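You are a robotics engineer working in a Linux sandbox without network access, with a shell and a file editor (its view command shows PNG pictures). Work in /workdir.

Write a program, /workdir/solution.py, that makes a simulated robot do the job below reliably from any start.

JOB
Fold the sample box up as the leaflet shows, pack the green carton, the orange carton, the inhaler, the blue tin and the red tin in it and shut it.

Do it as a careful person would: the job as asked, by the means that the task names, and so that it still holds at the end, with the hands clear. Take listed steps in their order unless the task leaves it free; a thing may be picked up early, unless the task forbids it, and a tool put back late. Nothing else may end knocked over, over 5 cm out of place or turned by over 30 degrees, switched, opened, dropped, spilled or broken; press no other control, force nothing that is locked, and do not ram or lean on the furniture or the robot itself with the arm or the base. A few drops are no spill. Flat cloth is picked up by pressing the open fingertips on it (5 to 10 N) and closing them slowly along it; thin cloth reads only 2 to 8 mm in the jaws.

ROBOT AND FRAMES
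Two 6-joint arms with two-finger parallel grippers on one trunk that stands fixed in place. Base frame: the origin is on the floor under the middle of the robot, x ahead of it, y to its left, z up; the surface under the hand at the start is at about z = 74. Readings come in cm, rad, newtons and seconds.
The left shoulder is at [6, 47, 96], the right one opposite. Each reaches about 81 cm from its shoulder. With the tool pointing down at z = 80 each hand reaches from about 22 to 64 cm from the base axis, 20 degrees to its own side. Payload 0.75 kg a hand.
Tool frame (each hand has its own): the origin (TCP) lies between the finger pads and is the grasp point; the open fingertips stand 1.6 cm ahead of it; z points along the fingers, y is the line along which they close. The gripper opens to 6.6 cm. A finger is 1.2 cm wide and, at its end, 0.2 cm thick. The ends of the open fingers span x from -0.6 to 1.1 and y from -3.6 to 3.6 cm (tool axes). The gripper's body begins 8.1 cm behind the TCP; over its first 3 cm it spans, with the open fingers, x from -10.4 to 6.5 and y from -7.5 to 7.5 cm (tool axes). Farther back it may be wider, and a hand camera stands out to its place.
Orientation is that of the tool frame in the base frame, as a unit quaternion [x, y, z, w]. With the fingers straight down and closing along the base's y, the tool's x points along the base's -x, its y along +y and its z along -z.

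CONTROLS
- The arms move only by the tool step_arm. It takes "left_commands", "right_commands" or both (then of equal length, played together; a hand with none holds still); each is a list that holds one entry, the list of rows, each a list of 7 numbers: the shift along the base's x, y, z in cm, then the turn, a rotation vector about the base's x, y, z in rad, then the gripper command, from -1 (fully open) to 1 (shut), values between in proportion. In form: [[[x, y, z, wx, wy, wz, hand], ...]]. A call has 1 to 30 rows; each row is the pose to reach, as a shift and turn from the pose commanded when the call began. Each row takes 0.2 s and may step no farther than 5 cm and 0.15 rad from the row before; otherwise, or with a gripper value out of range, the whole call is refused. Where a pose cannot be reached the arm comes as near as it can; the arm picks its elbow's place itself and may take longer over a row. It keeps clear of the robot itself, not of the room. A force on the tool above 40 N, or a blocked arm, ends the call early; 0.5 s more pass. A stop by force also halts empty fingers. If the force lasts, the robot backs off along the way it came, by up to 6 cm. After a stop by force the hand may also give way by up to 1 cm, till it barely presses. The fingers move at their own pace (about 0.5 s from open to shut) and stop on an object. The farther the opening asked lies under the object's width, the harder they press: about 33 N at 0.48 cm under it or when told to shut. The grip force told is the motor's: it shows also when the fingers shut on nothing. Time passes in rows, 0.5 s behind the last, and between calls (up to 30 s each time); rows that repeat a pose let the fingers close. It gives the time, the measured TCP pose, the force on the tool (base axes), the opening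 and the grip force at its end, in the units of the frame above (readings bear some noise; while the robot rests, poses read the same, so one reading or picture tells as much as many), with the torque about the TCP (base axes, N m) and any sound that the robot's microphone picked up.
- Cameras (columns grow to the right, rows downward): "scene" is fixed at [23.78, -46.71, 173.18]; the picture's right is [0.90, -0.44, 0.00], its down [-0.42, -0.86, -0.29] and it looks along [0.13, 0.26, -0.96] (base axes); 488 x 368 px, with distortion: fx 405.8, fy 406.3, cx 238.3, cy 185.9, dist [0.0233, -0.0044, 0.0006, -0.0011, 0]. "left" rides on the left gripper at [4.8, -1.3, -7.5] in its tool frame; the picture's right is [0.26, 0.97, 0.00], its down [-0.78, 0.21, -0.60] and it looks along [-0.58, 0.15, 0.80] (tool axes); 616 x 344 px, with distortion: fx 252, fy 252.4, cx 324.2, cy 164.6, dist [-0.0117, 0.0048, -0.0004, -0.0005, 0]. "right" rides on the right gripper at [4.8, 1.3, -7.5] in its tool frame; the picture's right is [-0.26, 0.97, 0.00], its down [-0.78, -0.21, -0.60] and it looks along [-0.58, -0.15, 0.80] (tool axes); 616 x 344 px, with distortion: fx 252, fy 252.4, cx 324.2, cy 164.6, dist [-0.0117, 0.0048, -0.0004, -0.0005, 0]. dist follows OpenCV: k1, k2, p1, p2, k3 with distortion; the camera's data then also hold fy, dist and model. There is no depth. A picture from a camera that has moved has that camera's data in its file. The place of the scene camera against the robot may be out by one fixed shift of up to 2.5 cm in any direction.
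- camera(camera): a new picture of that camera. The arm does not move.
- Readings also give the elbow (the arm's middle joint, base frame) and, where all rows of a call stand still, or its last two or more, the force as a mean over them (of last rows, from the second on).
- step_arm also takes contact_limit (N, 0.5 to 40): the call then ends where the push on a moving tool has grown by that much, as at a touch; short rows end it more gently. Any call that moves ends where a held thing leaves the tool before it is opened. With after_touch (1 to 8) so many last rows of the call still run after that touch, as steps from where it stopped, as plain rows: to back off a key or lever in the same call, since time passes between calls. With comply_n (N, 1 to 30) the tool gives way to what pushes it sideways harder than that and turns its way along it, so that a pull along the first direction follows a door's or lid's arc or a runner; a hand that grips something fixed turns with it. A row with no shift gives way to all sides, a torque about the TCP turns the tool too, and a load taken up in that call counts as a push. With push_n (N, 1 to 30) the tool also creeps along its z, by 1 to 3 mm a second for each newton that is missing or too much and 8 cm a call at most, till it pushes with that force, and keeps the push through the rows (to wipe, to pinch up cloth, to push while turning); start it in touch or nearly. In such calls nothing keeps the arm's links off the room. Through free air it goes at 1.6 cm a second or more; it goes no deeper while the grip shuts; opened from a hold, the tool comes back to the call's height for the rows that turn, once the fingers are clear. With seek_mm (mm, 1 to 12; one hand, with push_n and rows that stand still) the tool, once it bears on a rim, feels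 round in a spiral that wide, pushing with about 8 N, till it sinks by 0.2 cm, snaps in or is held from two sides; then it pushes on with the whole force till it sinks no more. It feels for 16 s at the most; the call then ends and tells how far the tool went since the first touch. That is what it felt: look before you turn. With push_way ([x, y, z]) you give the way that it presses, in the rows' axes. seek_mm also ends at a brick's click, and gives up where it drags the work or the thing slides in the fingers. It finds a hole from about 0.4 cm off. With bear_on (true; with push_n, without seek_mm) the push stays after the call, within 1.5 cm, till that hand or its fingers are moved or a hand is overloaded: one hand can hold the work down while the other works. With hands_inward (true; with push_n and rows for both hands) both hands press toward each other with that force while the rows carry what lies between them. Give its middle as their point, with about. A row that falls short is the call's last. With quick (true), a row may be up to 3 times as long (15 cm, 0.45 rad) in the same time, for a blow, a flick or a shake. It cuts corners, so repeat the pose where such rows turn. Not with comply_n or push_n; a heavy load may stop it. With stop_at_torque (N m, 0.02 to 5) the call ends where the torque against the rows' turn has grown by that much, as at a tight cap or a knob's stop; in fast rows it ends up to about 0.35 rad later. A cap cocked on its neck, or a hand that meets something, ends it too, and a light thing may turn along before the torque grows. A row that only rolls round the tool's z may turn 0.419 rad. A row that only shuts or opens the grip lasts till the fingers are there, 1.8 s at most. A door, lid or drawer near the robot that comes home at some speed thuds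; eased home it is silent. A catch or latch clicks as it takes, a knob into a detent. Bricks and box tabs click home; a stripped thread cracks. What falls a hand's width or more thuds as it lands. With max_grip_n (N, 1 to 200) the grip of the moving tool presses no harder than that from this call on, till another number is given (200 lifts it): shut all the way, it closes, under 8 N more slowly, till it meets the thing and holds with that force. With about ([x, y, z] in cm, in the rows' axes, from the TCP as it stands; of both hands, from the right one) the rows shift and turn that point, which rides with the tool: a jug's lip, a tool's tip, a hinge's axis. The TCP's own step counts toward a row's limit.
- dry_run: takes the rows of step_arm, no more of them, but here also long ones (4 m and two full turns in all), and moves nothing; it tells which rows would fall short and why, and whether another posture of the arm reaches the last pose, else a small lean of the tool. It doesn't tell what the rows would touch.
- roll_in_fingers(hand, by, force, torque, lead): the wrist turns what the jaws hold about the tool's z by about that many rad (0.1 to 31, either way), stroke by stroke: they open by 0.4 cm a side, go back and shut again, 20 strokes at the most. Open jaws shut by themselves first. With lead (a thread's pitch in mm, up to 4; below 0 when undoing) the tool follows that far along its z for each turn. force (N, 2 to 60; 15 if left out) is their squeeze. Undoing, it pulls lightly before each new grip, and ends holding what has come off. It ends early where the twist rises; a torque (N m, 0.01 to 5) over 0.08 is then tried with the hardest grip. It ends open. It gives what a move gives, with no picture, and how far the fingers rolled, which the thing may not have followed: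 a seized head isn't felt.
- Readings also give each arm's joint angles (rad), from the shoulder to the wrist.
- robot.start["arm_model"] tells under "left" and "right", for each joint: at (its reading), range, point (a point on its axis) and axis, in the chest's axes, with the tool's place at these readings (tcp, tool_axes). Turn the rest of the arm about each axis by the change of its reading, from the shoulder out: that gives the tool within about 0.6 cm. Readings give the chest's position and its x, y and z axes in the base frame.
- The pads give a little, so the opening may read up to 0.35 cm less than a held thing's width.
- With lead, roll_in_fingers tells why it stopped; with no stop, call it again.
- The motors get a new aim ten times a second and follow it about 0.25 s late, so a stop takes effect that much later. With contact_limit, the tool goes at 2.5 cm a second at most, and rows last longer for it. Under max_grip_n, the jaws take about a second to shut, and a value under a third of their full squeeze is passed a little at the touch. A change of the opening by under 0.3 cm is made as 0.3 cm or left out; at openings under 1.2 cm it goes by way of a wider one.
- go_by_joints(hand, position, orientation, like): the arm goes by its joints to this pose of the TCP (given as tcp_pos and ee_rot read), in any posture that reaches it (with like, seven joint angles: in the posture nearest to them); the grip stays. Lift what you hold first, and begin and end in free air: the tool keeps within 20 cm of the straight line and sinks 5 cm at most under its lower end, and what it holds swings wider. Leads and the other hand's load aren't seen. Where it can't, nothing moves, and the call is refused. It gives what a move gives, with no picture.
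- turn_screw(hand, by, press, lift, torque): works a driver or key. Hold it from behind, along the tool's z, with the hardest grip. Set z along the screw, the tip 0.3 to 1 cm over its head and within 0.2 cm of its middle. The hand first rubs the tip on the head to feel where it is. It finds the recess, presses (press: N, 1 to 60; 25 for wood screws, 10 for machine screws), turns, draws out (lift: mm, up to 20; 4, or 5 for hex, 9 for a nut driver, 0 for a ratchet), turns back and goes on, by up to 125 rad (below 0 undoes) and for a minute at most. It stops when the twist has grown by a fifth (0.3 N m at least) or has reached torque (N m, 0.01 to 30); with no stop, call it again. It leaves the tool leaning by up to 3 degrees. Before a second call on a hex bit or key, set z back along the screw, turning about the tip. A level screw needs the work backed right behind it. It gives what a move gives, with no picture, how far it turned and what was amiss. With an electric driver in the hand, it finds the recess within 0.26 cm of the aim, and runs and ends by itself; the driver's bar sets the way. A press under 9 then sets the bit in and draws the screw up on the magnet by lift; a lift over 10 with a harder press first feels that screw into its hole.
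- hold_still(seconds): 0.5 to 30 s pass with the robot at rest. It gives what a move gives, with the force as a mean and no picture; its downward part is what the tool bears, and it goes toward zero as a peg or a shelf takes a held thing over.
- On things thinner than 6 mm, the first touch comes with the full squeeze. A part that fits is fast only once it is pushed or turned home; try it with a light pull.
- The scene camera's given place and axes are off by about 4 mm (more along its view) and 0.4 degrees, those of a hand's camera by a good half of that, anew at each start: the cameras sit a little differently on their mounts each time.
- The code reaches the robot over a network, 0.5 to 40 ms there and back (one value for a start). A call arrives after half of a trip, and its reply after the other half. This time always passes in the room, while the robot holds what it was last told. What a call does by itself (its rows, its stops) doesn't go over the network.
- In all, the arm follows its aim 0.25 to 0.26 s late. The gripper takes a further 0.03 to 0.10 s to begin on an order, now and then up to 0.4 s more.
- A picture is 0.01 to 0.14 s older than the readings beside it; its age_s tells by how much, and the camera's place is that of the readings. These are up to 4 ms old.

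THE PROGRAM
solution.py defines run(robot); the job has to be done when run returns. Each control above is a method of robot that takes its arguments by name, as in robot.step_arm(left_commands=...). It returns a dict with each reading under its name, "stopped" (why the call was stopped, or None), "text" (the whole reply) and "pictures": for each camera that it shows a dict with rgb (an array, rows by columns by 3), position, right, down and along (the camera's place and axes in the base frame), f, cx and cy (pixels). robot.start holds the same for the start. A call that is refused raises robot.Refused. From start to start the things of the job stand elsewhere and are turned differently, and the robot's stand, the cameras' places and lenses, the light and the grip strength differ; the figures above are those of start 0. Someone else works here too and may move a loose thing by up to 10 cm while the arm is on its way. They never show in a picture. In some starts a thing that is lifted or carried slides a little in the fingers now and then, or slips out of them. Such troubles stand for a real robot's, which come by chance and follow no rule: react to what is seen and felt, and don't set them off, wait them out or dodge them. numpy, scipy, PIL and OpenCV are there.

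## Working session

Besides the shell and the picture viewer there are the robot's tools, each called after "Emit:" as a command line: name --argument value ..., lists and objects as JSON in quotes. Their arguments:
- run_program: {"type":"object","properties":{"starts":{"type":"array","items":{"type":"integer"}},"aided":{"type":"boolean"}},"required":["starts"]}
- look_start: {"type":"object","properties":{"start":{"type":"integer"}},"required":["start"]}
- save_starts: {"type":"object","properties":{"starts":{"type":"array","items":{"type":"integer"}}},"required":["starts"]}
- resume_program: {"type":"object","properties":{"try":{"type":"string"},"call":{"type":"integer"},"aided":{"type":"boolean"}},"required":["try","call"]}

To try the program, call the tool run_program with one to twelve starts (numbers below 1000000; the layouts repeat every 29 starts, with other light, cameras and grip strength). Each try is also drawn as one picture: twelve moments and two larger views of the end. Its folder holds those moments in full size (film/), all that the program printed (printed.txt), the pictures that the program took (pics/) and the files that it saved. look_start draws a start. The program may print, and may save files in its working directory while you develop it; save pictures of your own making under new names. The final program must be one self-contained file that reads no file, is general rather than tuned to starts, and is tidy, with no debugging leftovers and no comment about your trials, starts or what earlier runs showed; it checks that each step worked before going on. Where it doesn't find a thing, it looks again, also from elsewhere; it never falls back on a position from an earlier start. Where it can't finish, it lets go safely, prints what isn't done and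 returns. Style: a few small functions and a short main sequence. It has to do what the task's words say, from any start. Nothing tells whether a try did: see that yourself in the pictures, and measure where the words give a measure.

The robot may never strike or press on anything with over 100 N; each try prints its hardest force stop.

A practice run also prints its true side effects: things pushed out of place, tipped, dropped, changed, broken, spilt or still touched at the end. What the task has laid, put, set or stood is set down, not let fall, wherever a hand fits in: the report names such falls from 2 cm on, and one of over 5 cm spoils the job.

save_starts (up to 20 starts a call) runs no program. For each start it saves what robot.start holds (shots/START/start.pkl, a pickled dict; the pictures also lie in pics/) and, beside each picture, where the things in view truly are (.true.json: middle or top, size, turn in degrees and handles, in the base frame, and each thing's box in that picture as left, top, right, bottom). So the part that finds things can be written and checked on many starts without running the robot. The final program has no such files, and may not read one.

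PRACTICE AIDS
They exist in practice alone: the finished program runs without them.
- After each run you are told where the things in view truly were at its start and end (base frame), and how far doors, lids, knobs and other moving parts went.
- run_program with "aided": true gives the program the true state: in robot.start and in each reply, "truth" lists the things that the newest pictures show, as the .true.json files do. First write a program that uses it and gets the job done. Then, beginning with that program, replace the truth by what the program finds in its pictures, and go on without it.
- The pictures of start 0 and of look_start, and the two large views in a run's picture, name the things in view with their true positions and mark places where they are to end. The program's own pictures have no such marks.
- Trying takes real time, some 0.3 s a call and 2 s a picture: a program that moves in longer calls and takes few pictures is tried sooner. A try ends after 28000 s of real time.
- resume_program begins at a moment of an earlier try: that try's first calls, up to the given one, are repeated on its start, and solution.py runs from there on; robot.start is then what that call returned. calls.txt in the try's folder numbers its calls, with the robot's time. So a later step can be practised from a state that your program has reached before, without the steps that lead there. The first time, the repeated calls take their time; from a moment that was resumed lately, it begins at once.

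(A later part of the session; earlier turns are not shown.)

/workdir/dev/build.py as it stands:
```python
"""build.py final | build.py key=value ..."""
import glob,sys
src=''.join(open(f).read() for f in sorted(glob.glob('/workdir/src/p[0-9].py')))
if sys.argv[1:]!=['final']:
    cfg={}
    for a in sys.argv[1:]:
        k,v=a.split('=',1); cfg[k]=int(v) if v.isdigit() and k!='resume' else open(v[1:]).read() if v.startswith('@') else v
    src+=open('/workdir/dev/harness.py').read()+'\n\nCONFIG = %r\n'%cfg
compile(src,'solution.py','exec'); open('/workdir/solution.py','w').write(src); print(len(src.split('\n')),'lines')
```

```bash
cd /workdir && cat src/p5.py src/p6.py src/p9.py; diff -r dev/src_093 src | head -150
```

```text
# ---------------------------------------------------------------- looking, and making room for a step

SIDES = (1, -1)


def tool(z, y, tip, offset=0):
    """The tool pose whose fingers point along z and close along y; tip lies `offset` along y from between their ends."""
    z = unit(z)
    y = unit(y - z * (z @ y))
    R = np.array([np.cross(y, z), y, z]).T
    return pose(R, tip - R @ (TIP + Y * offset))


def jaws(side, tilt, width, x, z=CARD, lean=0):
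    """The hand with one fingertip at (x, 0, z) and the other `width` from it, `tilt` degrees above the x axis."""
    c, s = polar(tilt)
    return tool((s, -np.tan(lean * DEG), -c), -side * np.array([c, 0, s]), np.array([x, 0, z]), side * width / 2)


def crease(name, along=0):
    """The frame on the table at a flat panel's crease, x pointing outward."""
    _, point, axis, _ = PANELS[name]
    out = np.cross(Z, axis)
    return pose(np.array([out, np.cross(Z, out), Z]).T, np.array([*point, 0.]) + np.abs(axis) * along)


class Stance:
    """The ways in which an arm can do a step, each given by its extreme tool poses in the box frame."""

    def __init__(self, side, poses, *choices, slack=0):
        self.side, self.choices, self.slack = side, list(product(*choices)), slack
        self.poses = np.array([poses(*choice) for choice in self.choices])

    def keep(self, wanted):
        self.choices, self.poses = [choice for choice, ok in zip(self.choices, wanted) if ok], self.poses[wanted]

    def room(self, room, B):
        return room.for_hand(SIGN[self.side], B[..., None, None, :, :] @ self.poses) + self.slack

    def spare(self, room, places):
        return batched(lambda B: self.room(room, B).max(-1), places)


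class Job:
    """The arms, and what is known of the box and the room."""

    def __init__(self, robot):
        self.robot, self.belief, self.room = robot, Belief(), Room()
        self.right, self.left = Arm(robot, self.belief, 'right'), Arm(robot, self.belief, 'left')
        self.right.other, self.left.other = self.left, self.right
        self.angle, self.box, self.locked, self.views, self.seen = self.belief.angle, self.belief.box, False, [], {}
        self.rng, self.failures = np.random.default_rng(1), 0

    def varied(self, scores):
        """The scores of plans, shaken the more the more moves have just failed, so that the same is not tried again."""
        return scores + self.rng.normal(0, 0.25 * min(self.failures, 4), np.shape(scores))

    def view(self, name):
        return View(name, self.robot.camera(camera=name)['pictures'][name], self.belief)

    def park(self, arm):
        """Out of the other arm's way, with the camera on the box."""
        x, y = self.box()[:2, 3]
        if arm is self.left:
            arm.travel(pose(rot(X * -15 * DEG) @ rot(Z * -80 * DEG) @ DOWN, (30, y + 37, 98)), over=14)
        else:
            arm.travel(pose(rot(Z * 85 * DEG) @ DOWN, (33, y - 30, 101)), over=22)

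    def clear(self):
        """Let go and park both arms, whichever of them can go first."""
        self.release()
        for arm in (self.left, self.right, self.left):
            with suppress(Failed):
                self.park(arm)

    def overlook(self, arm, point, height=15, backs=(9, 5, 0)):
        """Hold the hand, as upright as it can reach, where its camera sees this point of the box."""
        facing, point = heading(arm.goal @ pose(DOWN)), at(self.box(), point)
        axis = unit((point[1] + 47 * arm.sign, 6 - point[0], 0))
        places = np.array([turn(axis, lean * DEG, point) @ lying(*point[:2], facing + spin) @ pose(DOWN, (-back, 0, height))
                           for spin in (0, 25, -25) for lean in (0, 7, 14, -7, 21) for back in backs])
        arm.travel(places[np.minimum(self.room.for_hand(arm.sign, places[:, None]), 1).argmax()])

    def look(self, guesses={}, *others):
        """Find the box again, if need be from elsewhere, given one or more guesses at the angles of the creases just worked on."""
        for least in (0.55, 0.5, 0.3):
            self.views = [self.view(name) for name in ('scene', 'left', 'right')]
            if self.belief.update(self.views, (guesses, *others), LOCKED if self.locked else (), least):
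                return
            self.clear()
        raise Failed('the box cannot be made out')

    def points(self):
        F = self.belief.frames()[EDGES.panel[::5]]
        return np.vstack([at(F, EDGES.point[::5, None])[:, 0], *self.belief.bodies()])

    def choose(self, stance):
        """The way of doing a step that has room and needs the least roll of the wrist."""
        arm = getattr(self, stance.side)
        low, high = (ik(arm.sign, shift(0, 0, z) @ self.box() @ stance.poses[:, 0])[:, 5] - arm.offsets()[5] for z in (0, 10))
        roll = np.abs(low - arm.joints()[5]) + 100 * np.clip(np.abs(high) - 2.9, 0, 0.2)
        score = np.minimum(stance.room(self.room, self.box()), 1.5) - 0.05 * roll - 0.02 * np.arange(len(roll))
        return stance.choices[self.varied(score).argmax()]

    def make_room(self, *stances, later=(), least=0.3):
        """Carry the box to where these steps have room, and the later ones too if that can be."""
        for doubt in (max(0, self.failures - 1), 0):
            now = min(stance.room(self.room, self.box()).max() for stance in stances) - doubt
            plan = now < least and self.angle('back') + self.angle('lid') < 85 and plan_carry(self, stances, later, now)
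            if not plan:
                return
            try:
                carry(self, *plan)
            except Failed:
                self.release()
            self.look()
            board, area = find_board(self.views, self.room.board, 6, range(-12, 13, 6))
            if area > 450:
                self.room.board = board

    def attempts(self, count, what, done, act, guesses=dict):
        """Act till a step is done. After a failed move the hands let go, and the box is looked at anew."""
        for _ in range(count):
            if done():
                return
            try:
                act()
                self.failures = 0
            except Failed:
                self.failures += 1
                self.release()
                self.look(guesses())
        self.failures = 0
        need(done(), what)

    def release(self):
        for arm in (self.left, self.right):
            for away in (0, 2, 3):
                with suppress(Failed):
                    if at(arm.pose(), HULL)[:, 2].min() < TABLE + 9:
                        arm.let_go(away)
                    break


def pinches(job):
    """Poses in the box frame for pinching a side wall that stands, clear of the lid once that is raised."""
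    grips = [crease(name, along) @ jaws(side, 0, 0, 2.6 * np.cos(job.angle(name) * DEG), 2.6) for name in ('far side', 'near side')
             if job.angle(name) > 65 for along in (0, -2.5, 2.5)[:2 + job.locked] for side in SIDES]
    return [T for T in grips if job.angle('back') < 20 or at(T, HULL)[:, 1].min() > -8.5]


def plan_carry(job, stances, later, now):
    """The grip and the way to the best place for the box; None if no place is better than the present one."""
    room, start, points = job.room, job.box(), job.points()
    G = np.array(pinches(job) or [jaws(side, 0, OPEN, -OPEN / 2) for side in SIDES])
    B = lying(*lattice(np.arange(24, 47), np.arange(-34, -3), np.arange(-35, 36, 5) if pinches(job) else heading(start)))
    free = batched(lambda some: room.for_box(some, points), B)
    B, free = B[free > 0.1], free[free > 0.1]
    spare = np.min([stance.spare(room, B) for stance in stances] + [free + 0.7], 0)
    keep = spare > max(now + 0.3, min(spare.max() - 1.5, 0.6))
    if not keep.any():
        return None
    B, free, spare = B[keep], free[keep], spare[keep]
    score = 3 * np.minimum(spare, 2.2) + 0.3 * np.minimum(free, 3) - 0.02 * np.abs(heading(B) - heading(start))
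    score -= 0.03 * norm(B[:, :2, 3] - start[:2, 3], axis=1)
    for stance in later:
        ahead = stance.spare(room, B)
        score += 0.5 * np.clip(ahead, -2, 2.2) + (ahead > 0.8)
    B = B[np.argsort(-job.varied(score))]
    for goal in [*B[:100], *B[100::len(B) // 100 + 1]]:
        vias = between(start, goal, 0.5), lying(goal[0, 3], start[1, 3], heading(goal)), lying(start[0, 3], goal[1, 3], heading(start))
        ways = np.array([[between(P, Q, f) for P, Q in ((start, via), (via, goal)) for f in np.linspace(0, 1, 12)] for via in vias])
        free, hand = room.for_box(ways, points), room.for_hand(1, ways[:, None] @ G[:, None])
        fits = (hand > -1) & (free.min(1, keepdims=True) > min(0, free[0, 0] - 0.2))
        if fits.any():
            score = job.varied(np.minimum(hand, 2) + 6 * np.minimum(free, 2).mean(1, keepdims=True)) - 99 * ~fits
            way, grip = np.unravel_index(score.argmax(), score.shape)
            return G[grip], vias[way], goal


def carry(job, grip, via, goal):
    """Slide the box over the table: by a side wall or, while none stands, with the fingertips pressed on its floor."""
    arm, start = job.right, job.box()
    job.belief.place(max(start, goal, key=lambda B: B[1, 3]), 1)
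    job.park(job.left)
    job.belief.place(start, 1)
    arm.travel(shift(0, 0, 3.5) @ start @ grip, 3 if pinches(job) else OPEN, max(9.5, job.points()[:, 2].max() + 4))
    if pinches(job):
        arm.move(start @ grip, 0, max_grip_n=200)
        arm.move(via @ grip, goal @ grip, speed=8, holding=True)
        arm.move(3, shift(0, 0, 4) @ goal @ grip, free=True)
    else:
        arm.land(start @ grip)
        arm.press(via @ grip, goal @ grip, force=5, speed=6, rub=4 * unit(goal[:3, 3] - start[:3, 3]))
        arm.move(shift(0, 0, 3) @ arm.goal, free=True)
    job.belief.place(goal, 1)
    if job.angle('back') < 20:
        job.overlook(arm, (0, 0, 0))
    else:
        job.park(arm)


# ---------------------------------------------------------------- the survey at the start

def viewpoints(job, arm, count):
    """Move the arm through varied poses from which its camera sees the blank."""
    rng = job.rng
    for _ in range(20000):
        R = rot((*rng.uniform(-0.6, 0.6, 2) * (1 if arm is job.right else 1.5), 0)) @ rot(Z * rng.uniform(-1.7, 1.7)) @ DOWN
        sight = R @ (-0.42, -0.15 * arm.sign, 0.9)
        target = at(job.box(), (*rng.uniform(-6, 6, 2), 0)) + Y * (6 if arm is job.left else -2)
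        T = pose(R, target - sight * rng.uniform(22, 30) - R @ MOUNT[arm.side][:3, 3])
        turned = norm(rotvec(R @ arm.goal[:3, :3].T))
        if sight[2] < -0.7 and 0.6 < turned < 1.5 and at(T, HULL)[:, 2].min() > TABLE + 8:
            way = np.array(arm.route(T, 8))
            if job.room.for_hand(arm.sign, way[-1:]) > 3 and job.room.for_hand(arm.sign, way[2:]) > 0:
                arm.travel(T, over=8)
                count -= 1
                yield job.view(arm.side)
        if not count:
            return


def calibrate(job):
    """Find the blank and calibrate the arms and cameras on its edges. Gives the views; none if it was hidden or moved."""
    belief, rng = job.belief, job.rng
    belief.forget()
    job.left.travel(pose(DOWN, (30, 26, 100) + rng.uniform(-2, 2, 3)), over=20)
    job.right.travel(pose(rot(Z * 70 * DEG) @ DOWN, (32, -48, 102) + rng.uniform(-2, 2, 3)), over=20)
    views = [job.view('scene')]
    B, area = find_blank(views, belief, lying(35, -18, 0), 22, range(-45, 46, 5))
    if area < 300:
        return []
    belief.place(B, 4)
    job.room.leaflet = shift(-2, 0, 0) @ find_leaflet(views)[0]
    belief.fit(views, (10, 7, 4, 3), find_blank(views, belief, B, 5, range(-6, 7, 2))[0])
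    for arm, count in ((job.right, 8), (job.left, 6)):
        for view in viewpoints(job, arm, count):
            belief.fit([view], (14, 10, 7, 4, 3, 3), find_blank([view], belief, job.box(), 6, range(-8, 9, 2))[0])
            views.append(view)
        job.park(arm)
        views += [job.view('scene'), job.view(arm.side)]
    first, last = (find_blank([view], belief, job.box(), 12, range(-24, 25, 2))[0] for view in (views[0], views[-2]))
    return views if norm(first[:3, 3] - last[:3, 3]) + 0.2 * abs(heading(first) - heading(last)) < 1.2 else []


def survey(job):
    """Find the blank, the table's edge, the leaflet and the board."""
    room, views = job.room, []
    for _ in range(3):
        with suppress(Failed):
            views = views or calibrate(job)
    need(views, 'the blank is not to be seen')
    room.edge, room.leaflet = find_edge(views), find_leaflet(views)[0]
    room.board = find_board(views, lying(47, 15, 0, TABLE + 0.9), 22, range(0, 180, 6))[0]
    job.belief.update(views[-2:], [{}], (), 0.5)
# ---------------------------------------------------------------- folding a panel up from the table

LOCKED = {'front': 89.5, 'top': 82, 'inner': 97, 'far side': 89.5, 'near side': 89.5, 'far front ear': 90, 'near front ear': 90}


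def stroke(arm, C, side, panel, angle):
    """Hold the card down with one fingertip, catch the panel's edge with the other, and swing it up while closing."""
    def low(tilt, width, x, above=0):
        return C @ jaws(side, tilt, width, x, max(CARD, -width * np.sin(tilt * DEG)) + above), width

    def pivot(axis=0):
        return at(inv(C) @ arm.pose(), TIP + Y * side * arm.opening() / 2)[axis]
    length = panel.span(angle)
    x, tilt = polar(angle) @ (length, CARD / 2) + 0.5 - OPEN, -4.5 if angle < 9 else -0.5
    arm.travel(low(tilt, OPEN, x + 1, 4.5)[0])
    arm.move(low(tilt, OPEN, x + 0.8, 2.5), low(tilt, OPEN, x, 1.2), free=True)
    if angle < 9:
        arm.land(low(tilt, OPEN, x)[0])
        for k in range(2, 6):
            arm.press(low(tilt, OPEN, x - 0.4 * k), force=4, speed=2, rub=-5 * C[:3, 0], finger=-side * 3.3, rest=1)
            if pivot() < x - 0.7:
                break
        x = pivot()
        arm.press(low(tilt, OPEN, x), *[low(4.2 * f - 4.7, OPEN - 0.8 * f, x + 0.2 * f) for f in fractions(6)],
                  force=15, speed=5, rub=-2.5 * C[:3, 0], max_grip_n=11)
    else:
        arm.land(low(tilt, OPEN, x)[0], finger=side * 3.3)
        x = pivot()
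        arm.press(low(0, OPEN, x), low(1, 5.9, x), force=15, speed=3, max_grip_n=11, finger=side * 3.3, rest=2)
    x, behind = pivot(), arm.opening() + 0.1 - length * np.cos(angle * DEG)
    width = arm.opening() - (behind * (0.32 + angle / 70) if angle < 27 else 0.8)
    arm.width = width - 0.45 if angle < 27 else panel.gap
    with suppress(Failed):
        arm.press(C @ jaws(side, 47, width, x), force=15, speed=3, finger=side * width / 2, rest=8, holding=True,
                  max_grip_n=panel.grip if angle < 27 else 11)
    arm.sunk(arm.goal[2, 3] - arm.pose()[2, 3])
    arm.width, x, z = arm.opening(), pivot(), pivot(2) - CARD
    with suppress(Failed):
        arm.press(low(47, min(OPEN, arm.width + 1), x, z), low(3, OPEN, x, z), force=3, finger=side * 3, max_grip_n=200, speed=8)
    arm.move(low(0, OPEN, x, z + 2), free=True)


def bend_over(arm, C, side, panel, angle):
    """Hold the card down with one fingertip and lead the standing panel far over with the other, so that it sets upright."""
< truncated lines 301-310 >
...panel.most, 6)]
    arm.travel(hand(0, OPEN, 7)[0])
    arm.move(hand(2, OPEN, 1.5), free=True)
    arm.land(hand(2, OPEN)[0], finger=side * 3)
    arm.press(hand(5, back + 1.2), way[0], force=4, speed=6, finger=side * 3)
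    with suppress(Failed):
        arm.press(*way[:4], speed=5, finger=side * 1.5)
        arm.press(*way[3:], force=16 if length > 4.5 else 13, speed=4, rest=12)
    with suppress(Failed):
        arm.press(way[4], way[2], way[0], hand(10, OPEN), force=3, finger=side * 2, speed=8)
    arm.move(hand(0, OPEN, 2), free=True)


class Panel:
    """A panel that is folded up from the table till it rests at `goal` degrees, being bent to `most` for that.

    Others are the panels that may bend along with it. It may be squeezed by its edge with `grip`, till the jaws are `gap` apart.
    """

    def __init__(self, name, length, goal, most, middle=0, offset=0, others=(), grip=11, gap=0):
        self.name, self.length, self.goal, self.most = name, length, goal, most
        self.others, self.grip, self.gap = others, grip, gap

        def poses(along, side):
            return [self.frame(along) @ T for T in (jaws(side, -4.5, OPEN, length - 6.1, 0.52), jaws(side, 27, 4.5, -0.3),
                                                    jaws(side, 47, 4.5, -0.3), *[jaws(side, tilt, 3, -4.2 * (goal > 60)) for tilt in (30, 44)])]
        self.frame = lambda along: crease(name, middle + along) @ shift(offset, 0, 0)
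        self.stance = Stance('right', poses, (0,) if middle else (0, -2.5, 2.5), SIDES)

    def angle(self, job):
        return job.angle(self.name) + (job.angle('inner') if self.name == 'top' else 0)

    def span(self, angle):
        return self.length - (0.55 * min(1, angle / 30) if self.name == 'front' else 0)

    def fold(self, job, later=()):
        def act():
            if self.name == 'front' and self.angle(job) < 9 and FRONT_WALL[0].angle(job) < 68:
                FRONT_WALL[0].fold(job, later)
            job.make_room(self.stance, later=later)
            along, side = job.choose(self.stance)
            angle = self.angle(job)
            (stroke if angle < 13.5 * self.span(angle) else bend_over)(job.right, job.box() @ self.frame(along), side, self, angle)
            job.overlook(job.right, self.frame(0)[:3, 3])
            job.look(guesses(min(angle + 28, self.goal + 8)))
            if self.angle(job) < min(angle + 9, 36):    # from above, a flat panel looks much like a low one
                job.belief.expect(self.name, 0, 3)

        def guesses(angle=None):
            angle = job.angle(self.name) if angle is None else angle
            return {self.name: angle, **{name: job.angle(name) for name in self.others}}
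        goals = iter(self.goal - np.maximum(0, np.arange(15) - 6))
        job.attempts(14, f'the {self.name} does not stand', lambda: self.angle(job) >= next(goals), act, guesses)


SIDE_WALLS = [Panel(end + 'side', 4.87, 77, 149, others=(end + 'front ear', end + 'back ear')) for end in ('far ', 'near ')]
FRONT_WALL = [Panel('top', 5.03, 77, 152, offset=0.34, others=['inner'], grip=7), Panel('front', 5.55, 43, 135, others=['top'])]
LID_PARTS = [Panel('flap', 3.99, 62, 128, gap=1.6),      # the flap keeps some spring, as that holds the lid shut
             Panel('far wing', 4.06, 89, 172, -20.1), Panel('near wing', 4.06, 89, 172, -20.1)]


# ---------------------------------------------------------------- the ears

def sweep(name, side, f, out=2.6, z=CARD):
    """One fingertip pins the floor while the other, from `out` beside the wall, leads an ear in as f goes from 0 to 1."""
    corner = np.array([1 if 'far' in name else -1, 1 if 'front' in name else -1])

    def spot(angle, r):
        return corner * ((9.15, 6.83) + polar(angle + 90, r))
    pin = spot(142, 3)
    ahead = np.sqrt(OPEN ** 2 - (9.15 + out - abs(pin[0])) ** 2) - 6.83 + abs(pin[1])
    first, far = -np.arctan2(out, ahead) / DEG, np.hypot(out, ahead)
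    d = spot(first + (134 - first) * f, far + (3 - far) * min(1, 2 * f) ** 2) - pin
    width = min(OPEN, norm(d))
    return lying(*pin, np.arctan2(d[1], d[0]) / DEG, 0) @ jaws(side, 4 - 40 * max(0, f - 0.8), width, 0, z), width


EARS = {name: Stance('right', lambda side: [sweep(name, side, f)[0] for f in (0, 0.5, 1)], SIDES)
        for name in ('far front ear', 'far back ear', 'near back ear', 'near front ear')}


def fold_ear(job, name, later):
    panel = SIDE_WALLS['near' in name]
    arm, wall = job.right, panel.name

    def act():
        if job.angle(wall) < 70 and max(map(job.angle, panel.others)) < 30:
            panel.fold(job, later)
        job.make_room(EARS[name], later=later)
        (side,), out = job.choose(EARS[name]), 4.68 * np.cos(job.angle(wall) * DEG) + 2.1 - 0.05 * min(0, job.angle(name))

        def hand(f, z=CARD):
            T, width = sweep(name, side, f, min(out, 4.1), z)
            return job.box() @ T, width
        way = [hand(f) for f in np.linspace(0, 1, 12)]
        arm.travel(hand(0, 6.5)[0])
        arm.settle()
        arm.move(hand(0, 1.2), free=True)
        arm.land(way[0][0], finger=side * 3)
        with suppress(Failed):
            arm.press(*way, force=15, finger=side * 1.5, rest=12, speed=9)
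        arm.press(*way[-2:-8:-1], force=4, finger=side * 1.5)
        arm.move(shift(0, 0, 7) @ arm.goal, free=True)
        job.overlook(arm, at(inv(job.box()), arm.goal[:3, 3]))
        job.look({name: 72, wall: 78})
    job.attempts(4, f'the {name} does not stay in', lambda: job.angle(name) > 52, act, lambda: {name: 20, wall: 80})
    straighten(job, wall, later)


PINCH = {wall.name: Stance('right', lambda side: [crease(wall.name) @ jaws(side, 0, 4.4, -1.2, 1)], SIDES, slack=1)
         for wall in SIDE_WALLS}


def straighten(job, wall, later=()):
    """Pinch a side wall that leans out and bend it a little past upright."""
    def act():
        job.make_room(PINCH[wall], later=later)
        arm, C, (side,) = job.right, job.box() @ crease(wall), job.choose(PINCH[wall])
        arm.travel(C @ jaws(side, 0, 4.4, 4.87 * np.cos(job.angle(wall) * DEG) - 2.5, 5.5), 4.4)
        arm.move(C @ jaws(side, 0, 4.4, -1.2, 1), (C @ jaws(side, 0, 0.3, -0.15, 1), 0.3), 0, C @ jaws(side, 14, 0.3, -0.35, 1), rest=6)
        arm.move((C @ jaws(side, 0, 4, -1.5, 1.5), 4), C @ jaws(side, 0, 4, -1.5, 6.5), free=True)
        job.overlook(arm, crease(wall)[:3, 3])
        job.look({wall: 81})
    with suppress(Failed):
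        job.attempts(2, f'the {wall} leans', lambda: job.angle(wall) > 76, act, lambda: {wall: 80})


def fold_walls(job):
    """Leaflet steps 2 to 4: the side walls, the ears, and the front wall with its top creased."""
    steps = [panel.stance for panel in SIDE_WALLS] + list(EARS.values()) + [panel.stance for panel in FRONT_WALL]
    for panel in sorted(SIDE_WALLS, key=lambda panel: -min(0, panel.stance.room(job.room, job.box()).max())):
        panel.fold(job, steps[2:])
    for k, name in enumerate(EARS):
        fold_ear(job, name, steps[3 + k:])
    for panel in FRONT_WALL:
        panel.fold(job, steps[-1:])


# ---------------------------------------------------------------- the job

STEPS = (('find the things', survey), ('fold the walls', fold_walls), ('lock the front wall', lock_front),
         ('crease the lid', crease_lid), ('raise the lid', raise_lid), ('pack the samples', pack_all),
         ('shut the lid', shut_lid))


def run(robot):
    job = Job(robot)
    for k, (_, step) in enumerate(STEPS):
        try:
            step(job)
        except (Failed, robot.Refused) as error:
            job.release()
            print(f'Stopped, as {error}. Not done: ' + ', '.join(name for name, _ in STEPS[k:]))
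            return
diff -r dev/src_093/p3.py src/p3.py
211,215c211,215
<     def update(self, views, guesses, fixed, least):
<         """Fit new pictures, searching anew for what is missed. Nothing is kept unless the `least` share of the edges is met."""
<         results, turns = [(least, self.x, self.P)], range(-24, 25, 4)
<         for _ in range(3):
<             self.x, self.P = results[0][1].copy(), results[0][2].copy()
---
>     def fits(self, views, guesses, fixed, x, P):
>         """Fits from the state x, P on, searching anew for what is missed; each with its share of the edges met."""
>         turns = range(-24, 25, 4)
>         for k in range(1, 4):
>             self.x, self.P = x.copy(), P.copy()
217c217
<             results.append((share - 0.01 * len(results), self.x, self.P))
---
>             yield share - 0.01 * k, self.x, self.P
223c223,228
<         share, self.x, self.P = max(results, key=lambda result: result[0])
---
> 
>     def update(self, views, cases, fixed, least):
>         """Keep the best fit to new pictures from these sets of guesses, unless less than the `least` share of the edges is met."""
>         before = least, self.x, self.P
>         results = [result for guesses in cases for result in self.fits(views, guesses, fixed, *before[1:])]
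>         share, self.x, self.P = max(before, *results, key=lambda result: result[0])
diff -r dev/src_093/p4.py src/p4.py
63c63
<     def rows(self, stops, speed, push, finger, free):
---
>     def rows(self, stops, speed, push, finger, free, bearing):
76a77
>                 lead[1] += bearing
83,84c84,88
<     def move(self, *stops, speed=12, push=(0, 0, 0), finger=0, free=False, rest=0, holding=False, **options):
<         """Go through the stops: poses, openings, or (pose, opening). Fails if the robot stops short."""
---
>     def move(self, *stops, speed=12, push=(0, 0, 0), finger=0, free=False, bearing=False, rest=0, holding=False, **options):
>         """Go through the stops: poses, openings, or (pose, opening). Fails if the robot stops short.
> 
>         When `bearing` on something that springs, the shoulder is not let up.
>         """
88c92
<         rows = self.rows(stops, speed, push, finger, free)
---
>         rows = self.rows(stops, speed, push, finger, free, bearing)
diff -r dev/src_093/p5.py src/p5.py
84,85c84,85
<     def look(self, guesses={}):
<         """Find the box again, if need be from elsewhere; guesses are the likely angles of the creases just worked on."""
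---
>     def look(self, guesses={}, *others):
>         """Find the box again, if need be from elsewhere, given one or more guesses at the angles of the creases just worked on."""
88c88
<             if self.belief.update(self.views, guesses, LOCKED if self.locked else (), least):
---
>             if self.belief.update(self.views, (guesses, *others), LOCKED if self.locked else (), least):
256c256
<     job.belief.update(views[-2:], {}, (), 0.5)
---
>     job.belief.update(views[-2:], [{}], (), 0.5)
diff -r dev/src_093/p6.py src/p6.py
32c32
<     arm.width = width - 0.45 if angle < 27 else max(0, length * np.cos((panel.most - 47) * DEG))
---
>     arm.width = width - 0.45 if angle < 27 else panel.gap
70c70
<     Others are the panels that may bend along with it; grip is how hard it may be squeezed by its edge.
---
>     Others are the panels that may bend along with it. It may be squeezed by its edge with `grip`, till the jaws are `gap` apart.
73,74c73,75
<     def __init__(self, name, length, goal, most, middle=0, offset=0, others=(), grip=11):
<         self.name, self.length, self.goal, self.most, self.others, self.grip = name, length, goal, most, others, grip
---
>     def __init__(self, name, length, goal, most, middle=0, offset=0, others=(), grip=11, gap=0):
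>         self.name, self.length, self.goal, self.most = name, length, goal, most
>         self.others, self.grip, self.gap = others, grip, gap
110c111,112
< LID_PARTS = [Panel('flap', 3.99, 65, 132), Panel('far wing', 4.06, 89, 172, -20.1), Panel('near wing', 4.06, 89, 172, -20.1)]
---
> LID_PARTS = [Panel('flap', 3.99, 62, 128, gap=1.6),      # the flap keeps some spring, as that holds the lid shut
>              Panel('far wing', 4.06, 89, 172, -20.1), Panel('near wing', 4.06, 89, 172, -20.1)]
diff -r dev/src_093/p7.py src/p7.py
225,227c225,228
< def tuck_flap(job, way, turned):
<     """Bend the flap back with the left hand while the right lowers the lid, and push the lid home."""
<     left, right, B = job.left, job.right, job.box()
---
> def press_lid(job, turned, lid, rest=0):
>     T, width = astride(turned, lid)
>     job.right.follow((job.box() @ T, width), speed=5, bearing=True, rest=rest)
> 
229,234c230,235
<     def lower(lid):
<         T, width = astride(turned, lid)
<         right.follow((B @ T, width), speed=5)
<     left.move(B @ fronting(way, 10.5, 5), B @ fronting(way, 10.5, 10.5), B @ on_flap(way, 62, job.angle('flap'), 1.2), free=True)
<     left.settle()
<     left.follow(B @ on_flap(way, 62, 88), speed=5)
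---
> def tuck_flap(job, way, turned):
>     """Bend the flap back with the left hand while the right lowers the lid."""
>     arm, B = job.left, job.box()
>     arm.move(B @ fronting(way, 10.5, 5), B @ fronting(way, 10.5, 10.5), B @ on_flap(way, 62, job.angle('flap'), 1.2), free=True)
>     arm.settle()
>     arm.follow(B @ on_flap(way, 62, 88), speed=5)
236,242c237,248
<         left.follow(B @ on_flap(way, lid, flap), speed=5)
<         lower(lid)
<     left.move(left.goal @ shift(0, 0, -2), speed=5)
<     for lid in (84, 93):
<         lower(lid)
<     right.move(OPEN, shift(*Z - 0.3 * B[:3, 1]) @ right.goal)
<     right.move(shift(*8 * Z - 4 * B[:3, 1]) @ right.goal, free=True)
---
>         arm.follow(B @ on_flap(way, lid, flap), speed=5)
>         press_lid(job, turned, lid - 1.5)
>     arm.move(arm.goal @ shift(0, 0, -2), speed=5)
> 
> 
> def push_home(job, turned, rest):
>     """Push the lid home, hold it while its creases set, and draw back far enough to miss it should it spring open."""
>     arm, forward = job.right, job.box()[:3, 1]
>     press_lid(job, turned, 84)
>     press_lid(job, turned, 94, rest)
>     arm.move(OPEN, shift(*Z - 0.3 * forward) @ arm.goal)
>     arm.move(*[shift(*up * Z - back * forward) @ arm.goal for up, back in ((5, 3), (10, 8), (17, 7))], free=True)
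246a253,255
>     def closure():
>         return job.angle('back') + job.angle('lid')
> 
250,254c259,269
<         job.left.travel(B @ fronting(way, 9.5, 4), over=10)
<         job.left.settle()
<         job.left.move(B @ fronting(way, 7.5, 4), speed=5)
<         lower_lid(job, side, turned)
<         tuck_flap(job, way, turned)
---
>         if closure() < 150:
>             job.left.travel(B @ fronting(way, 9.5, 4), over=10)
>             job.left.settle()
>             job.left.move(B @ fronting(way, 7.5, 4), speed=5)
>             lower_lid(job, side, turned)
>             tuck_flap(job, way, turned)
>         else:
>             job.right.travel(B @ shift(0, 0, 2) @ astride(turned, 66, -8.7)[0], 6, over=16)
>             job.right.settle()
>             job.right.follow(B @ astride(turned, 70, -8.7)[0])
>         push_home(job, turned, next(rests))
258,260c273,275
```

```bash
cd /workdir && python dev/build.py resume=093_start211 first=6
```

```text
1984 lines
```

Emit:
resume_program --try "093_start211" --call 803 --aided true

```text
start 211: the program ran to its end; ended at 1345 s after 85 calls; force stops 0; side effects: none; picture: runs/095_start211/film.png
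truly, at the start (base frame, cm): sample box middle [32.9, -15.7, 74.1], turned 162.0 degrees; green carton middle [49.6, 5.9, 75.8], turned -151.0 degrees; sample box inside top [32.9, -15.9, 74.3], turned 162.0 degrees; orange carton middle [46.4, 11.7, 75.8], turned -151.0 degrees; inhaler middle [42.7, 17.4, 75.8], turned -151.0 degrees; blue tin middle [42.9, 25.3, 75.8], turned -151.0 degrees; red tin middle [36.5, 21.7, 75.8], turned -151.0 degrees; sample box front wall middle [36.0, -6.6, 74.1], turned to -0.0 degrees (shut 90.0, open 0.0); sample box wall top middle [36.9, -4.0, 74.1], turned to 0.0 degrees (shut 90.0, open 0.0); sample board middle [44.3, 15.3, 74.4], turned -151.0 degrees; sample box inner wall middle [37.8, -1.4, 74.1], turned to 0.0 degrees (shut 90.0, open 0.0); sample box right front ear middle [25.0, -2.8, 74.1], turned to -0.0 degrees (shut 90.0, open 0.0); sample box right side middle [21.9, -12.0, 74.1], turned to 0.0 degrees (shut 90.0, open 0.0); sample box left front ear middle [47.0, -10.2, 74.1], turned to -0.0 degrees (shut 90.0, open 0.0); sample box left side middle [44.0, -19.4, 74.1], turned to 0.0 degrees (shut 90.0, open 0.0); sample box back wall middle [29.9, -24.9, 74.1], turned to -0.0 degrees (shut 90.0, open 0.0)
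truly, at the end (base frame, cm): sample box middle [30.0, -10.3, 74.1], turned -172.0 degrees; sample box right lid wing middle [21.6, -11.9, 77.3], turned to 93.0 degrees (shut 90.0, open 0.0); sample box lid middle [30.1, -11.0, 79.1], turned to 92.1 degrees (shut 90.0, open 0.0); sample box right side middle [20.9, -11.6, 76.6], turned to 89.2 degrees (shut 90.0, open 0.0); sample box wall top middle [29.1, -3.5, 79.1], turned to 83.7 degrees (shut 90.0, open 0.0); sample box right back ear middle [24.6, -18.0, 76.6], turned to 89.4 degrees (shut 90.0, open 0.0); sample box lid flap middle [29.2, -4.4, 77.1], turned to 87.5 degrees (shut 90.0, open 0.0); sample box inner wall middle [29.1, -3.9, 76.7], turned to 95.4 degrees (shut 90.0, open 0.0); sample box back wall middle [31.0, -17.5, 76.6], turned to 87.4 degrees (shut 90.0, open 0.0); sample box front wall middle [29.0, -3.2, 76.6], turned to 89.4 degrees (shut 90.0, open 0.0); sample box left side middle [39.1, -9.1, 76.6], turned to 89.2 degrees (shut 90.0, open 0.0); sample board middle [44.3, 15.3, 74.4], turned -151.0 degrees; sample box leaflet middle [61.8, -27.3, 87.3], turned -83.0 degrees
truly, parts that move: sample box front wall turns from 90 (shut) to 0 (open) degrees: -0 at the start, -0 to 90.3 on the way, 89.4 at the end; sample box wall top turns from 90 (shut) to 0 (open) degrees: 0 at the start, 0 to 83.7 on the way, 83.7 at the end; sample box inner wall turns from 90 (shut) to 0 (open) degrees: 0 at the start, 0 to 96.7 on the way, 95.4 at the end; sample box right front ear turns from 90 (shut) to 0 (open) degrees: -0 at the start, -0 to -0 on the way, -0 at the end; sample box right side turns from 90 (shut) to 0 (open) degrees: 0 at the start, 0 to 89.2 on the way, 89.2 at the end;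 sample box left front ear turns from 90 (shut) to 0 (open) degrees: -0 at the start, -0 to -0 on the way, -0 at the end; sample box left side turns from 90 (shut) to 0 (open) degrees: 0 at the start, 0 to 89.2 on the way, 89.2 at the end; sample box back wall turns from 90 (shut) to 0 (open) degrees: -0 at the start, -0 to 90.5 on the way, 87.4 at the end
```

```bash
cd /workdir && cut -c1-220 runs/095_start211/log.txt; cat dev/cl.py; cat dev/s20.py
```

```text
resumed 093_start211 0.0 1216.8 1216.8 6
== shut the lid 1217
> lower_lid 
> tuck_flap 
> push_home 
look 1273.3 (30.5 -10.2 8.6) off (0.4 0.2 0.5) front=89 top=83 inner=96 back=49 lid=50 flap=82 FS=89 FBE=86(+4) FW=90(+4) NS=89 NBE=89(-3) NW=94 | 0.00
> lower_lid 
> tuck_flap 
> push_home 
look 1344.5 (30.2 -10.1 8.6) off (0.3 0.1 0.6) front=89 top=84 inner=95 back=87 lid=92(-3) flap=88 FS=89 FBE=89 FW=90(+4) NS=89 NBE=89(-4) NW=93(+3) | 0.00
DONE 1344
cpu 9 mem 134
"""cl.py RUN t0 t1 [crease] : calls with the fingertips in the (true box) crease frame"""
from lib import *
run,t0,t1=sys.argv[1],float(sys.argv[2]),float(sys.argv[3])
C=crease(sys.argv[4]) if len(sys.argv)>4 else np.eye(4)
recs=records(run); st=min(recs,key=lambda r:abs(r['after']['t']-t0))['after']; b=belief_of(st)
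tb=st['truth']['sample box']; old={}
for t,name,kw,r,br,who in calls(run):
    if not t0<=t<=t1: continue
    side='left' if 'left_commands' in kw else 'right'
    m=re.match(r'\((\S+) (\S+) (\S+)\) tilt (\S+) (.*)',br)
    if m:
        B=lying(*map(float,m.groups()[:3])); new=dict(x.split('=') for x in m[5].split())
        if 'off' not in old: old['off']=inv(B)@b.box()
        ch=' '.join('%s=%s'%kv for kv in new.items() if old.get(kv[0])!=kv[1]); old.update(new); B=B@old['off']
    else: B,ch=b.box(),''
    T=inv(B@C)@fk(SIGN[side],np.delete(r[side+'_joint angles'],2)+b.x[Belief.JOINTS[side]]); w=r[side+'_gripper_width']
    f=lambda p:'(%.1f %.1f %.1f)'%tuple(p)
    o={k:v for k,v in kw.items() if 'commands' not in k and k!='push_way'}
    print('%.1f'%t,side[0],who[:8],'n%d'%len(kw[side+'_commands'][0]),' '.join('%s=%s'%(k[:4],v) for k,v in o.items()),f(at(T,TIP-Y*w/2)),f(at(T,TIP+Y*w/2)),'w%.2f g%.0f'%(w,r[side+'_grip_force']),'F(%.0f %.0f %.0f)'%tuple((B@C)[:3,:3].T@r[side+'_wrist_force']),m and '[%s %s %s t%s]'%m.groups()[:4],ch,'STOP' if r['stopped'] else '')
"""s20.py RUN.. : the flap's rest angle and how the lid holds"""
from lib import *
for d in sorted(sum([glob.glob('/workdir/runs/%s*/calls.pkl'%a) for a in sys.argv[1:]],[])):
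    run=d.split('/')[-2]; C=calls(run)
    A=lambda c:dict(x.split('=') for x in re.match(r'\((\S+) (\S+) (\S+)\) tilt (\S+) (.*)',c[4])[5].split())
    for i,c in enumerate(C):
        if c[5]=='tuck_flap' and 'right_commands' in c[2] and C[i-1][5]=='follow':
            j=max(k for k in range(i) if C[k][5]=='lower_lid'); j0=max(k for k in range(j) if C[k][5]=='travel')
            a=A(C[j0]); f=lambda c:'%s/%s/%s'%tuple(A(c).get(k) for k in ('back','lid','flap'))
            print(run,'rest',f(C[j0]),'W',a.get('FW'),a.get('NW'),'top',a.get('top'),'flap',A(C[j])['flap'],'| deepest',f(C[i-1]),'Fz %.0f'%C[i-1][3]['right_wrist_force'][2],'| then',*[f(c) for c in C[i:i+4]], [c[3].get('heard') for c in C[i-6:i+2] if c[3].get('heard')])
```

```bash
cd /workdir && python dev/cl.py 095_start211 1217 1346 | cut -c1-200
```

```text
1219.6 l travel n11  (-3.1 9.6 4.9) (3.5 9.6 4.9) w6.60 g0 F(0 0 3) [30.6 -10.7 8.6 t0] front=90 top=82 inner=97 back=42 flap=81 FS=89 FBE=85 NS=89 NBE=90 
1220.3 l settle n1  (-3.1 9.5 4.6) (3.5 9.5 4.6) w6.60 g0 F(-3 8 3) [30.6 -10.7 8.6 t0]  
1221.1 l settle n1  (-3.2 9.4 4.4) (3.4 9.4 4.4) w6.60 g0 F(-0 5 4) [30.6 -10.7 8.6 t0]  
1222.0 l settle n1  (-3.2 9.3 4.4) (3.4 9.4 4.4) w6.60 g0 F(-1 2 3) [30.6 -10.7 8.6 t0]  
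1222.8 l settle n1  (-3.3 9.4 4.2) (3.3 9.4 4.3) w6.60 g0 F(-1 5 3) [30.6 -10.7 8.6 t0]  
1223.9 l act n2  (-3.4 7.9 4.0) (3.2 7.9 4.0) w6.60 g0 F(-2 7 3) [30.6 -10.9 8.0 t0] back=41 
1230.5 r travel n30  (0.2 -18.2 6.7) (0.5 -18.2 6.7) w0.24 g0 F(-4 -1 3) [30.6 -11.1 8.0 t0] lid=23 FW=90 NW=94 
1231.6 r lower_li n3  (0.1 -13.2 6.8) (0.3 -13.2 6.8) w0.24 g0 F(6 -1 -5) [30.6 -11.1 8.0 t0] back=42 
1232.4 r follow n1  (0.1 -12.3 7.2) (0.4 -12.3 7.2) w0.24 g0 F(6 -2 -6) [30.6 -11.1 8.0 t0] back=48 FBE=86 
1233.7 r follow n4  (0.0 -9.2 8.7) (0.3 -9.2 8.7) w0.24 g0 F(-1 -0 -6) [30.6 -11.1 8.0 t0] back=67 lid=28 
1234.5 r follow n1  (0.1 -9.2 8.8) (0.4 -9.2 8.8) w0.24 g0 F(0 -2 -5) [30.6 -11.1 8.0 t0]  
1235.8 r follow n4  (-0.0 -4.9 8.7) (0.2 -4.9 8.7) w0.24 g0 F(-1 -3 -6) [30.6 -11.1 8.0 t0] back=90 lid=34 FBE=90 
1236.8 r follow n2  (-0.1 -3.6 7.6) (0.2 -3.6 7.6) w0.24 g0 F(-6 -6 4) [30.7 -11.1 8.0 t0] lid=55 
1237.5 r follow n1  (-0.1 -3.6 7.5) (0.2 -3.6 7.5) w0.24 g0 F(-7 -6 4) [30.7 -11.1 8.0 t0] lid=56 
1241.7 r lower_li n18  (0.5 -8.8 5.4) (0.5 -3.0 8.1) w6.44 g1 F(4 1 2) [30.3 -11.1 8.0 t0] front=89 top=83 inner=96 lid=55 
1243.5 r follow n3  (0.4 -7.5 4.2) (0.4 -2.9 7.4) w5.56 g1 F(2 2 4) [30.3 -11.2 8.0 t0] lid=62 
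1244.2 r follow n1  (0.3 -7.5 4.2) (0.3 -2.9 7.3) w5.56 g1 F(-0 0 5) [30.3 -11.2 8.0 t0]  
1245.3 r follow n2  (0.5 -7.1 4.1) (0.5 -3.2 7.3) w5.08 g1 F(1 -0 5) [30.3 -11.2 8.0 t0] front=90 
1247.3 l tuck_fla n7  (-3.1 8.1 10.1) (3.5 8.2 10.1) w6.60 g0 F(-3 7 1) [30.3 -11.2 8.0 t0] front=89 
1248.3 l follow n2  (-2.9 6.8 8.9) (3.7 6.8 8.9) w6.60 g0 F(-3 8 3) [30.3 -11.2 8.0 t0] flap=85 
1249.0 l follow n1  (-2.9 6.6 9.0) (3.7 6.7 8.9) w6.60 g0 F(-3 9 2) [30.3 -11.2 8.0 t0] flap=86 
1250.0 l follow n2  (-2.9 5.8 7.9) (3.7 5.9 7.9) w6.60 g0 F(-2 9 4) [30.3 -11.2 8.0 t0] flap=110 
1250.9 r follow n2  (0.4 -7.2 4.0) (0.4 -3.1 7.1) w5.08 g1 F(-7 -4 4) [30.3 -11.2 8.0 t0] lid=64 flap=112 
1251.7 l follow n1  (-3.0 6.1 7.0) (3.6 6.2 6.9) w6.60 g0 F(2 -0 4) [30.3 -11.2 8.0 t0] flap=108 
1252.6 r follow n2  (0.4 -7.4 3.4) (0.4 -3.1 6.1) w5.06 g0 F(-2 -4 -0) [30.3 -11.2 8.0 t0] back=87 lid=80 flap=106 FBE=89 
1253.3 r follow n1  (0.4 -7.5 3.5) (0.4 -3.2 6.2) w5.04 g0 F(-0 -3 -4) [30.3 -11.2 8.0 t0] flap=103 
1254.1 l follow n1  (-3.0 6.4 6.1) (3.6 6.5 6.1) w6.60 g0 F(0 -1 4) [30.3 -11.2 8.0 t0] back=88 lid=79 flap=100 
1255.5 r follow n2  (0.4 -7.2 3.8) (0.4 -2.7 6.1) w5.05 g0 F(-3 -4 -3) [30.3 -11.2 8.0 t0] back=90 lid=78 flap=102 FBE=90 
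1256.2 r follow n1  (0.4 -7.2 3.9) (0.4 -2.7 6.2) w5.05 g0 F(-1 -2 -5) [30.3 -11.2 8.0 t0] lid=77 
1257.4 l tuck_fla n3  (-3.1 7.3 7.7) (3.5 7.4 7.7) w6.60 g0 F(2 -9 -7) [30.3 -11.0 8.0 t0] lid=75 flap=98 
1258.9 r follow n3  (0.4 -7.3 4.5) (0.4 -2.8 6.1) w4.76 g0 F(-1 -1 -3) [30.3 -10.7 8.0 t0] lid=77 
1259.7 r follow n1  (0.5 -7.2 4.5) (0.4 -2.7 6.1) w4.75 g0 F(1 0 0) [30.3 -10.7 8.0 t0]  
1262.6 r follow n10  (0.4 -7.5 4.5) (0.4 -2.8 5.4) w4.76 g0 F(-4 -5 4) [30.3 -10.7 8.0 t0] back=89 lid=87 flap=92 
1265.0 r follow n9  (0.4 -7.4 4.4) (0.3 -2.8 5.4) w4.76 g1 F(-1 -1 6) [30.3 -10.7 8.0 t0] lid=89 flap=91 
1266.4 r push_hom n2  (0.5 -9.1 4.9) (0.4 -2.6 6.2) w6.56 g0 F(6 5 -4) [30.2 -10.5 8.0 t0] back=86 lid=82 flap=93 FBE=89 NBE=89 
1268.8 r push_hom n9  (0.5 -16.0 21.9) (0.4 -9.6 23.1) w6.56 g0 F(-0 -0 -6) [30.2 -10.5 8.0 t0] lid=81 
1271.5 l travel n11  (1.8 36.3 22.6) (8.4 36.4 22.3) w6.60 g0 F(6 -6 -1) [30.2 -10.5 8.0 t0] back=49 lid=50 flap=82 FBE=86 
1273.3 r travel n6  (-9.0 -3.6 20.2) (-9.0 2.9 20.2) w6.56 g0 F(-3 -4 -1) [30.2 -10.5 8.0 t0]  
1279.7 l travel n11  (-3.3 9.8 3.8) (3.3 9.8 3.7) w6.60 g0 F(-1 3 4) [30.2 -10.5 8.0 t0]  
1280.5 l settle n1  (-3.3 9.5 4.0) (3.3 9.5 4.0) w6.60 g0 F(-1 2 -2) [30.2 -10.5 8.0 t0]  
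1281.4 l act n2  (-3.4 8.0 4.0) (3.2 8.1 4.0) w6.60 g0 F(-3 7 4) [30.3 -10.9 7.5 t0] front=90 
1286.2 r travel n21  (-0.0 -15.1 8.3) (0.1 -15.1 8.3) w0.13 g0 F(3 1 3) [30.4 -11.1 7.5 t0]  
1287.3 r lower_li n3  (-0.1 -10.1 8.2) (0.0 -10.1 8.2) w0.13 g0 F(-5 -1 3) [30.4 -11.1 7.5 t0]  
1288.1 r follow n1  (0.1 -9.1 8.1) (0.2 -9.1 8.1) w0.13 g0 F(-6 -2 3) [30.4 -11.1 7.5 t0] back=56 lid=51 FBE=87 
1289.2 r follow n3  (0.1 -6.9 8.5) (0.2 -6.9 8.5) w0.13 g0 F(0 -1 -5) [30.4 -11.1 7.5 t0] back=68 lid=55 FBE=88 
1290.0 r follow n1  (0.1 -6.9 8.5) (0.2 -6.9 8.5) w0.13 g0 F(4 0 -5) [30.4 -11.1 7.5 t0] lid=56 
1291.1 r follow n3  (-0.1 -3.5 7.7) (0.0 -3.5 7.7) w0.13 g0 F(-6 -5 3) [30.3 -11.1 7.5 t0] back=85 lid=64 FBE=89 NBE=90 NW=93 
1291.9 r follow n1  (-0.0 -3.5 7.7) (0.1 -3.5 7.7) w0.13 g0 F(-6 -4 1) [30.3 -11.1 7.5 t0] back=84 
1292.6 r follow n1  (0.0 -3.1 7.8) (0.2 -3.1 7.8) w0.13 g0 F(-6 -4 3) [30.3 -11.1 7.5 t0] lid=65 
1296.8 r lower_li n18  (0.1 -8.7 5.3) (0.1 -2.8 8.1) w6.44 g0 F(5 3 -0) [30.3 -11.1 7.5 t0] back=83 NBE=89 
1298.5 r follow n3  (0.2 -7.5 4.2) (0.2 -2.8 7.4) w5.64 g0 F(2 1 3) [30.3 -11.1 7.5 t0] back=86 lid=68 
1299.4 r follow n1  (0.1 -7.6 4.2) (0.1 -2.9 7.4) w5.63 g0 F(0 -0 1) [30.3 -11.1 7.5 t0] back=85 lid=69 
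1300.5 r follow n2  (0.2 -7.1 4.1) (0.2 -3.2 7.2) w5.06 g1 F(1 -2 4) [30.3 -11.0 7.5 t0] top=84 back=90 lid=62 FBE=90 NBE=90 
1301.3 r follow n1  (0.2 -7.2 4.1) (0.2 -3.2 7.2) w5.06 g1 F(3 -1 3) [30.3 -11.0 7.5 t0]  
1303.2 l tuck_fla n7  (-3.3 7.5 9.8) (3.3 7.5 9.8) w6.60 g0 F(-4 7 1) [30.1 -10.5 7.5 t0] front=89 back=88 lid=64 FBE=89 
1304.2 l follow n2  (-3.0 6.2 9.1) (3.6 6.3 9.1) w6.60 g0 F(-3 9 1) [30.1 -10.5 7.5 t0] back=87 lid=65 flap=86 
1304.9 l follow n1  (-3.0 6.2 9.1) (3.6 6.2 9.1) w6.60 g0 F(-2 3 2) [30.1 -10.5 7.5 t0]  
1305.9 l follow n2  (-3.1 5.4 7.8) (3.5 5.4 7.8) w6.60 g0 F(-2 8 4) [30.0 -10.4 7.5 t0] back=84 lid=68 flap=108 NBE=89 
1306.8 r follow n2  (0.2 -7.5 3.9) (0.2 -3.5 7.0) w5.06 g1 F(-4 -4 2) [30.0 -10.4 7.5 t0] back=85 lid=71 flap=111 
1307.6 r follow n1  (0.2 -7.6 3.9) (0.2 -3.5 7.0) w5.08 g1 F(-3 -3 -0) [30.0 -10.4 7.5 t0] flap=112 
1308.3 l follow n1  (-3.2 5.7 6.9) (3.4 5.8 6.9) w6.60 g0 F(1 -2 4) [30.0 -10.4 7.5 t0] flap=107 
1309.1 l follow n1  (-3.2 5.7 6.8) (3.4 5.8 6.8) w6.60 g0 F(-0 4 3) [30.0 -10.4 7.5 t0] flap=106 
1310.0 r follow n2  (0.2 -7.5 3.9) (0.3 -3.3 6.6) w5.05 g1 F(0 -2 -1) [30.0 -10.4 7.5 t0] back=86 lid=76 flap=110 
1310.8 r follow n1  (0.1 -7.6 3.8) (0.1 -3.3 6.5) w5.04 g0 F(-0 1 -4) [30.0 -10.4 8.0 t0] flap=107 
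1311.5 l follow n1  (-3.0 6.0 6.2) (3.6 6.0 6.2) w6.60 g0 F(0 -1 3) [30.0 -10.5 7.5 t0] flap=105 
1312.3 l follow n1  (-2.9 6.1 6.1) (3.7 6.1 6.1) w6.60 g0 F(0 0 4) [30.0 -10.5 8.0 t0] flap=104 
1313.2 r follow n2  (0.1 -7.6 4.0) (0.1 -3.2 6.3) w5.03 g0 F(-2 -3 -3) [30.0 -10.5 8.0 t0] lid=79 
1314.0 r follow n1  (0.1 -7.5 4.0) (0.1 -3.1 6.4) w5.02 g0 F(-2 -2 -3) [30.0 -10.5 8.0 t0]  
1315.1 l tuck_fla n3  (-3.1 7.2 7.7) (3.5 7.2 7.7) w6.60 g0 F(4 -8 -7) [30.0 -10.5 8.0 t0] flap=93 
1316.7 r follow n3  (0.2 -7.6 4.6) (0.2 -3.1 6.2) w4.73 g1 F(-4 -3 -0) [30.1 -10.2 7.5 t0] lid=81 
1317.5 r follow n1  (0.3 -7.6 4.6) (0.3 -3.2 6.2) w4.73 g0 F(-3 -2 2) [30.1 -10.1 7.5 t0]  
1324.5 r follow n30  (0.3 -7.6 4.4) (0.3 -3.0 5.3) w4.73 g0 F(-4 -3 3) [30.1 -10.2 7.5 t0] back=87 lid=91 flap=89 
1327.4 r follow n12  (0.1 -7.6 4.4) (0.1 -2.9 5.3) w4.73 g0 F(-4 -3 4) [30.2 -10.2 8.0 t0]  
1334.0 r follow n30  (0.3 -7.5 4.3) (0.2 -2.9 5.3) w4.75 g0 F(1 1 5) [30.2 -10.2 7.5 t0] inner=95 lid=92 flap=88 
1336.7 r follow n11  (0.4 -7.5 4.3) (0.3 -2.9 5.3) w4.75 g1 F(1 0 6) [30.1 -10.2 7.5 t0] flap=87 
1337.7 r push_hom n2  (0.2 -9.2 4.8) (0.2 -2.7 6.1) w6.60 g0 F(6 5 -5) [30.0 -10.3 8.0 t0] flap=88 
1340.0 r push_hom n9  (0.3 -16.0 22.1) (0.3 -9.5 23.3) w6.60 g0 F(1 -0 -6) [30.0 -10.3 8.0 t0]  
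1342.8 l travel n11  (2.0 36.4 22.7) (8.6 36.5 22.4) w6.60 g0 F(6 -5 -1) [30.0 -10.3 8.0 t0]  
1344.5 r travel n6  (-9.1 -3.5 20.3) (-9.1 3.1 20.3) w6.60 g0 F(-5 -7 -2) [30.0 -10.3 8.0 t0]  
```

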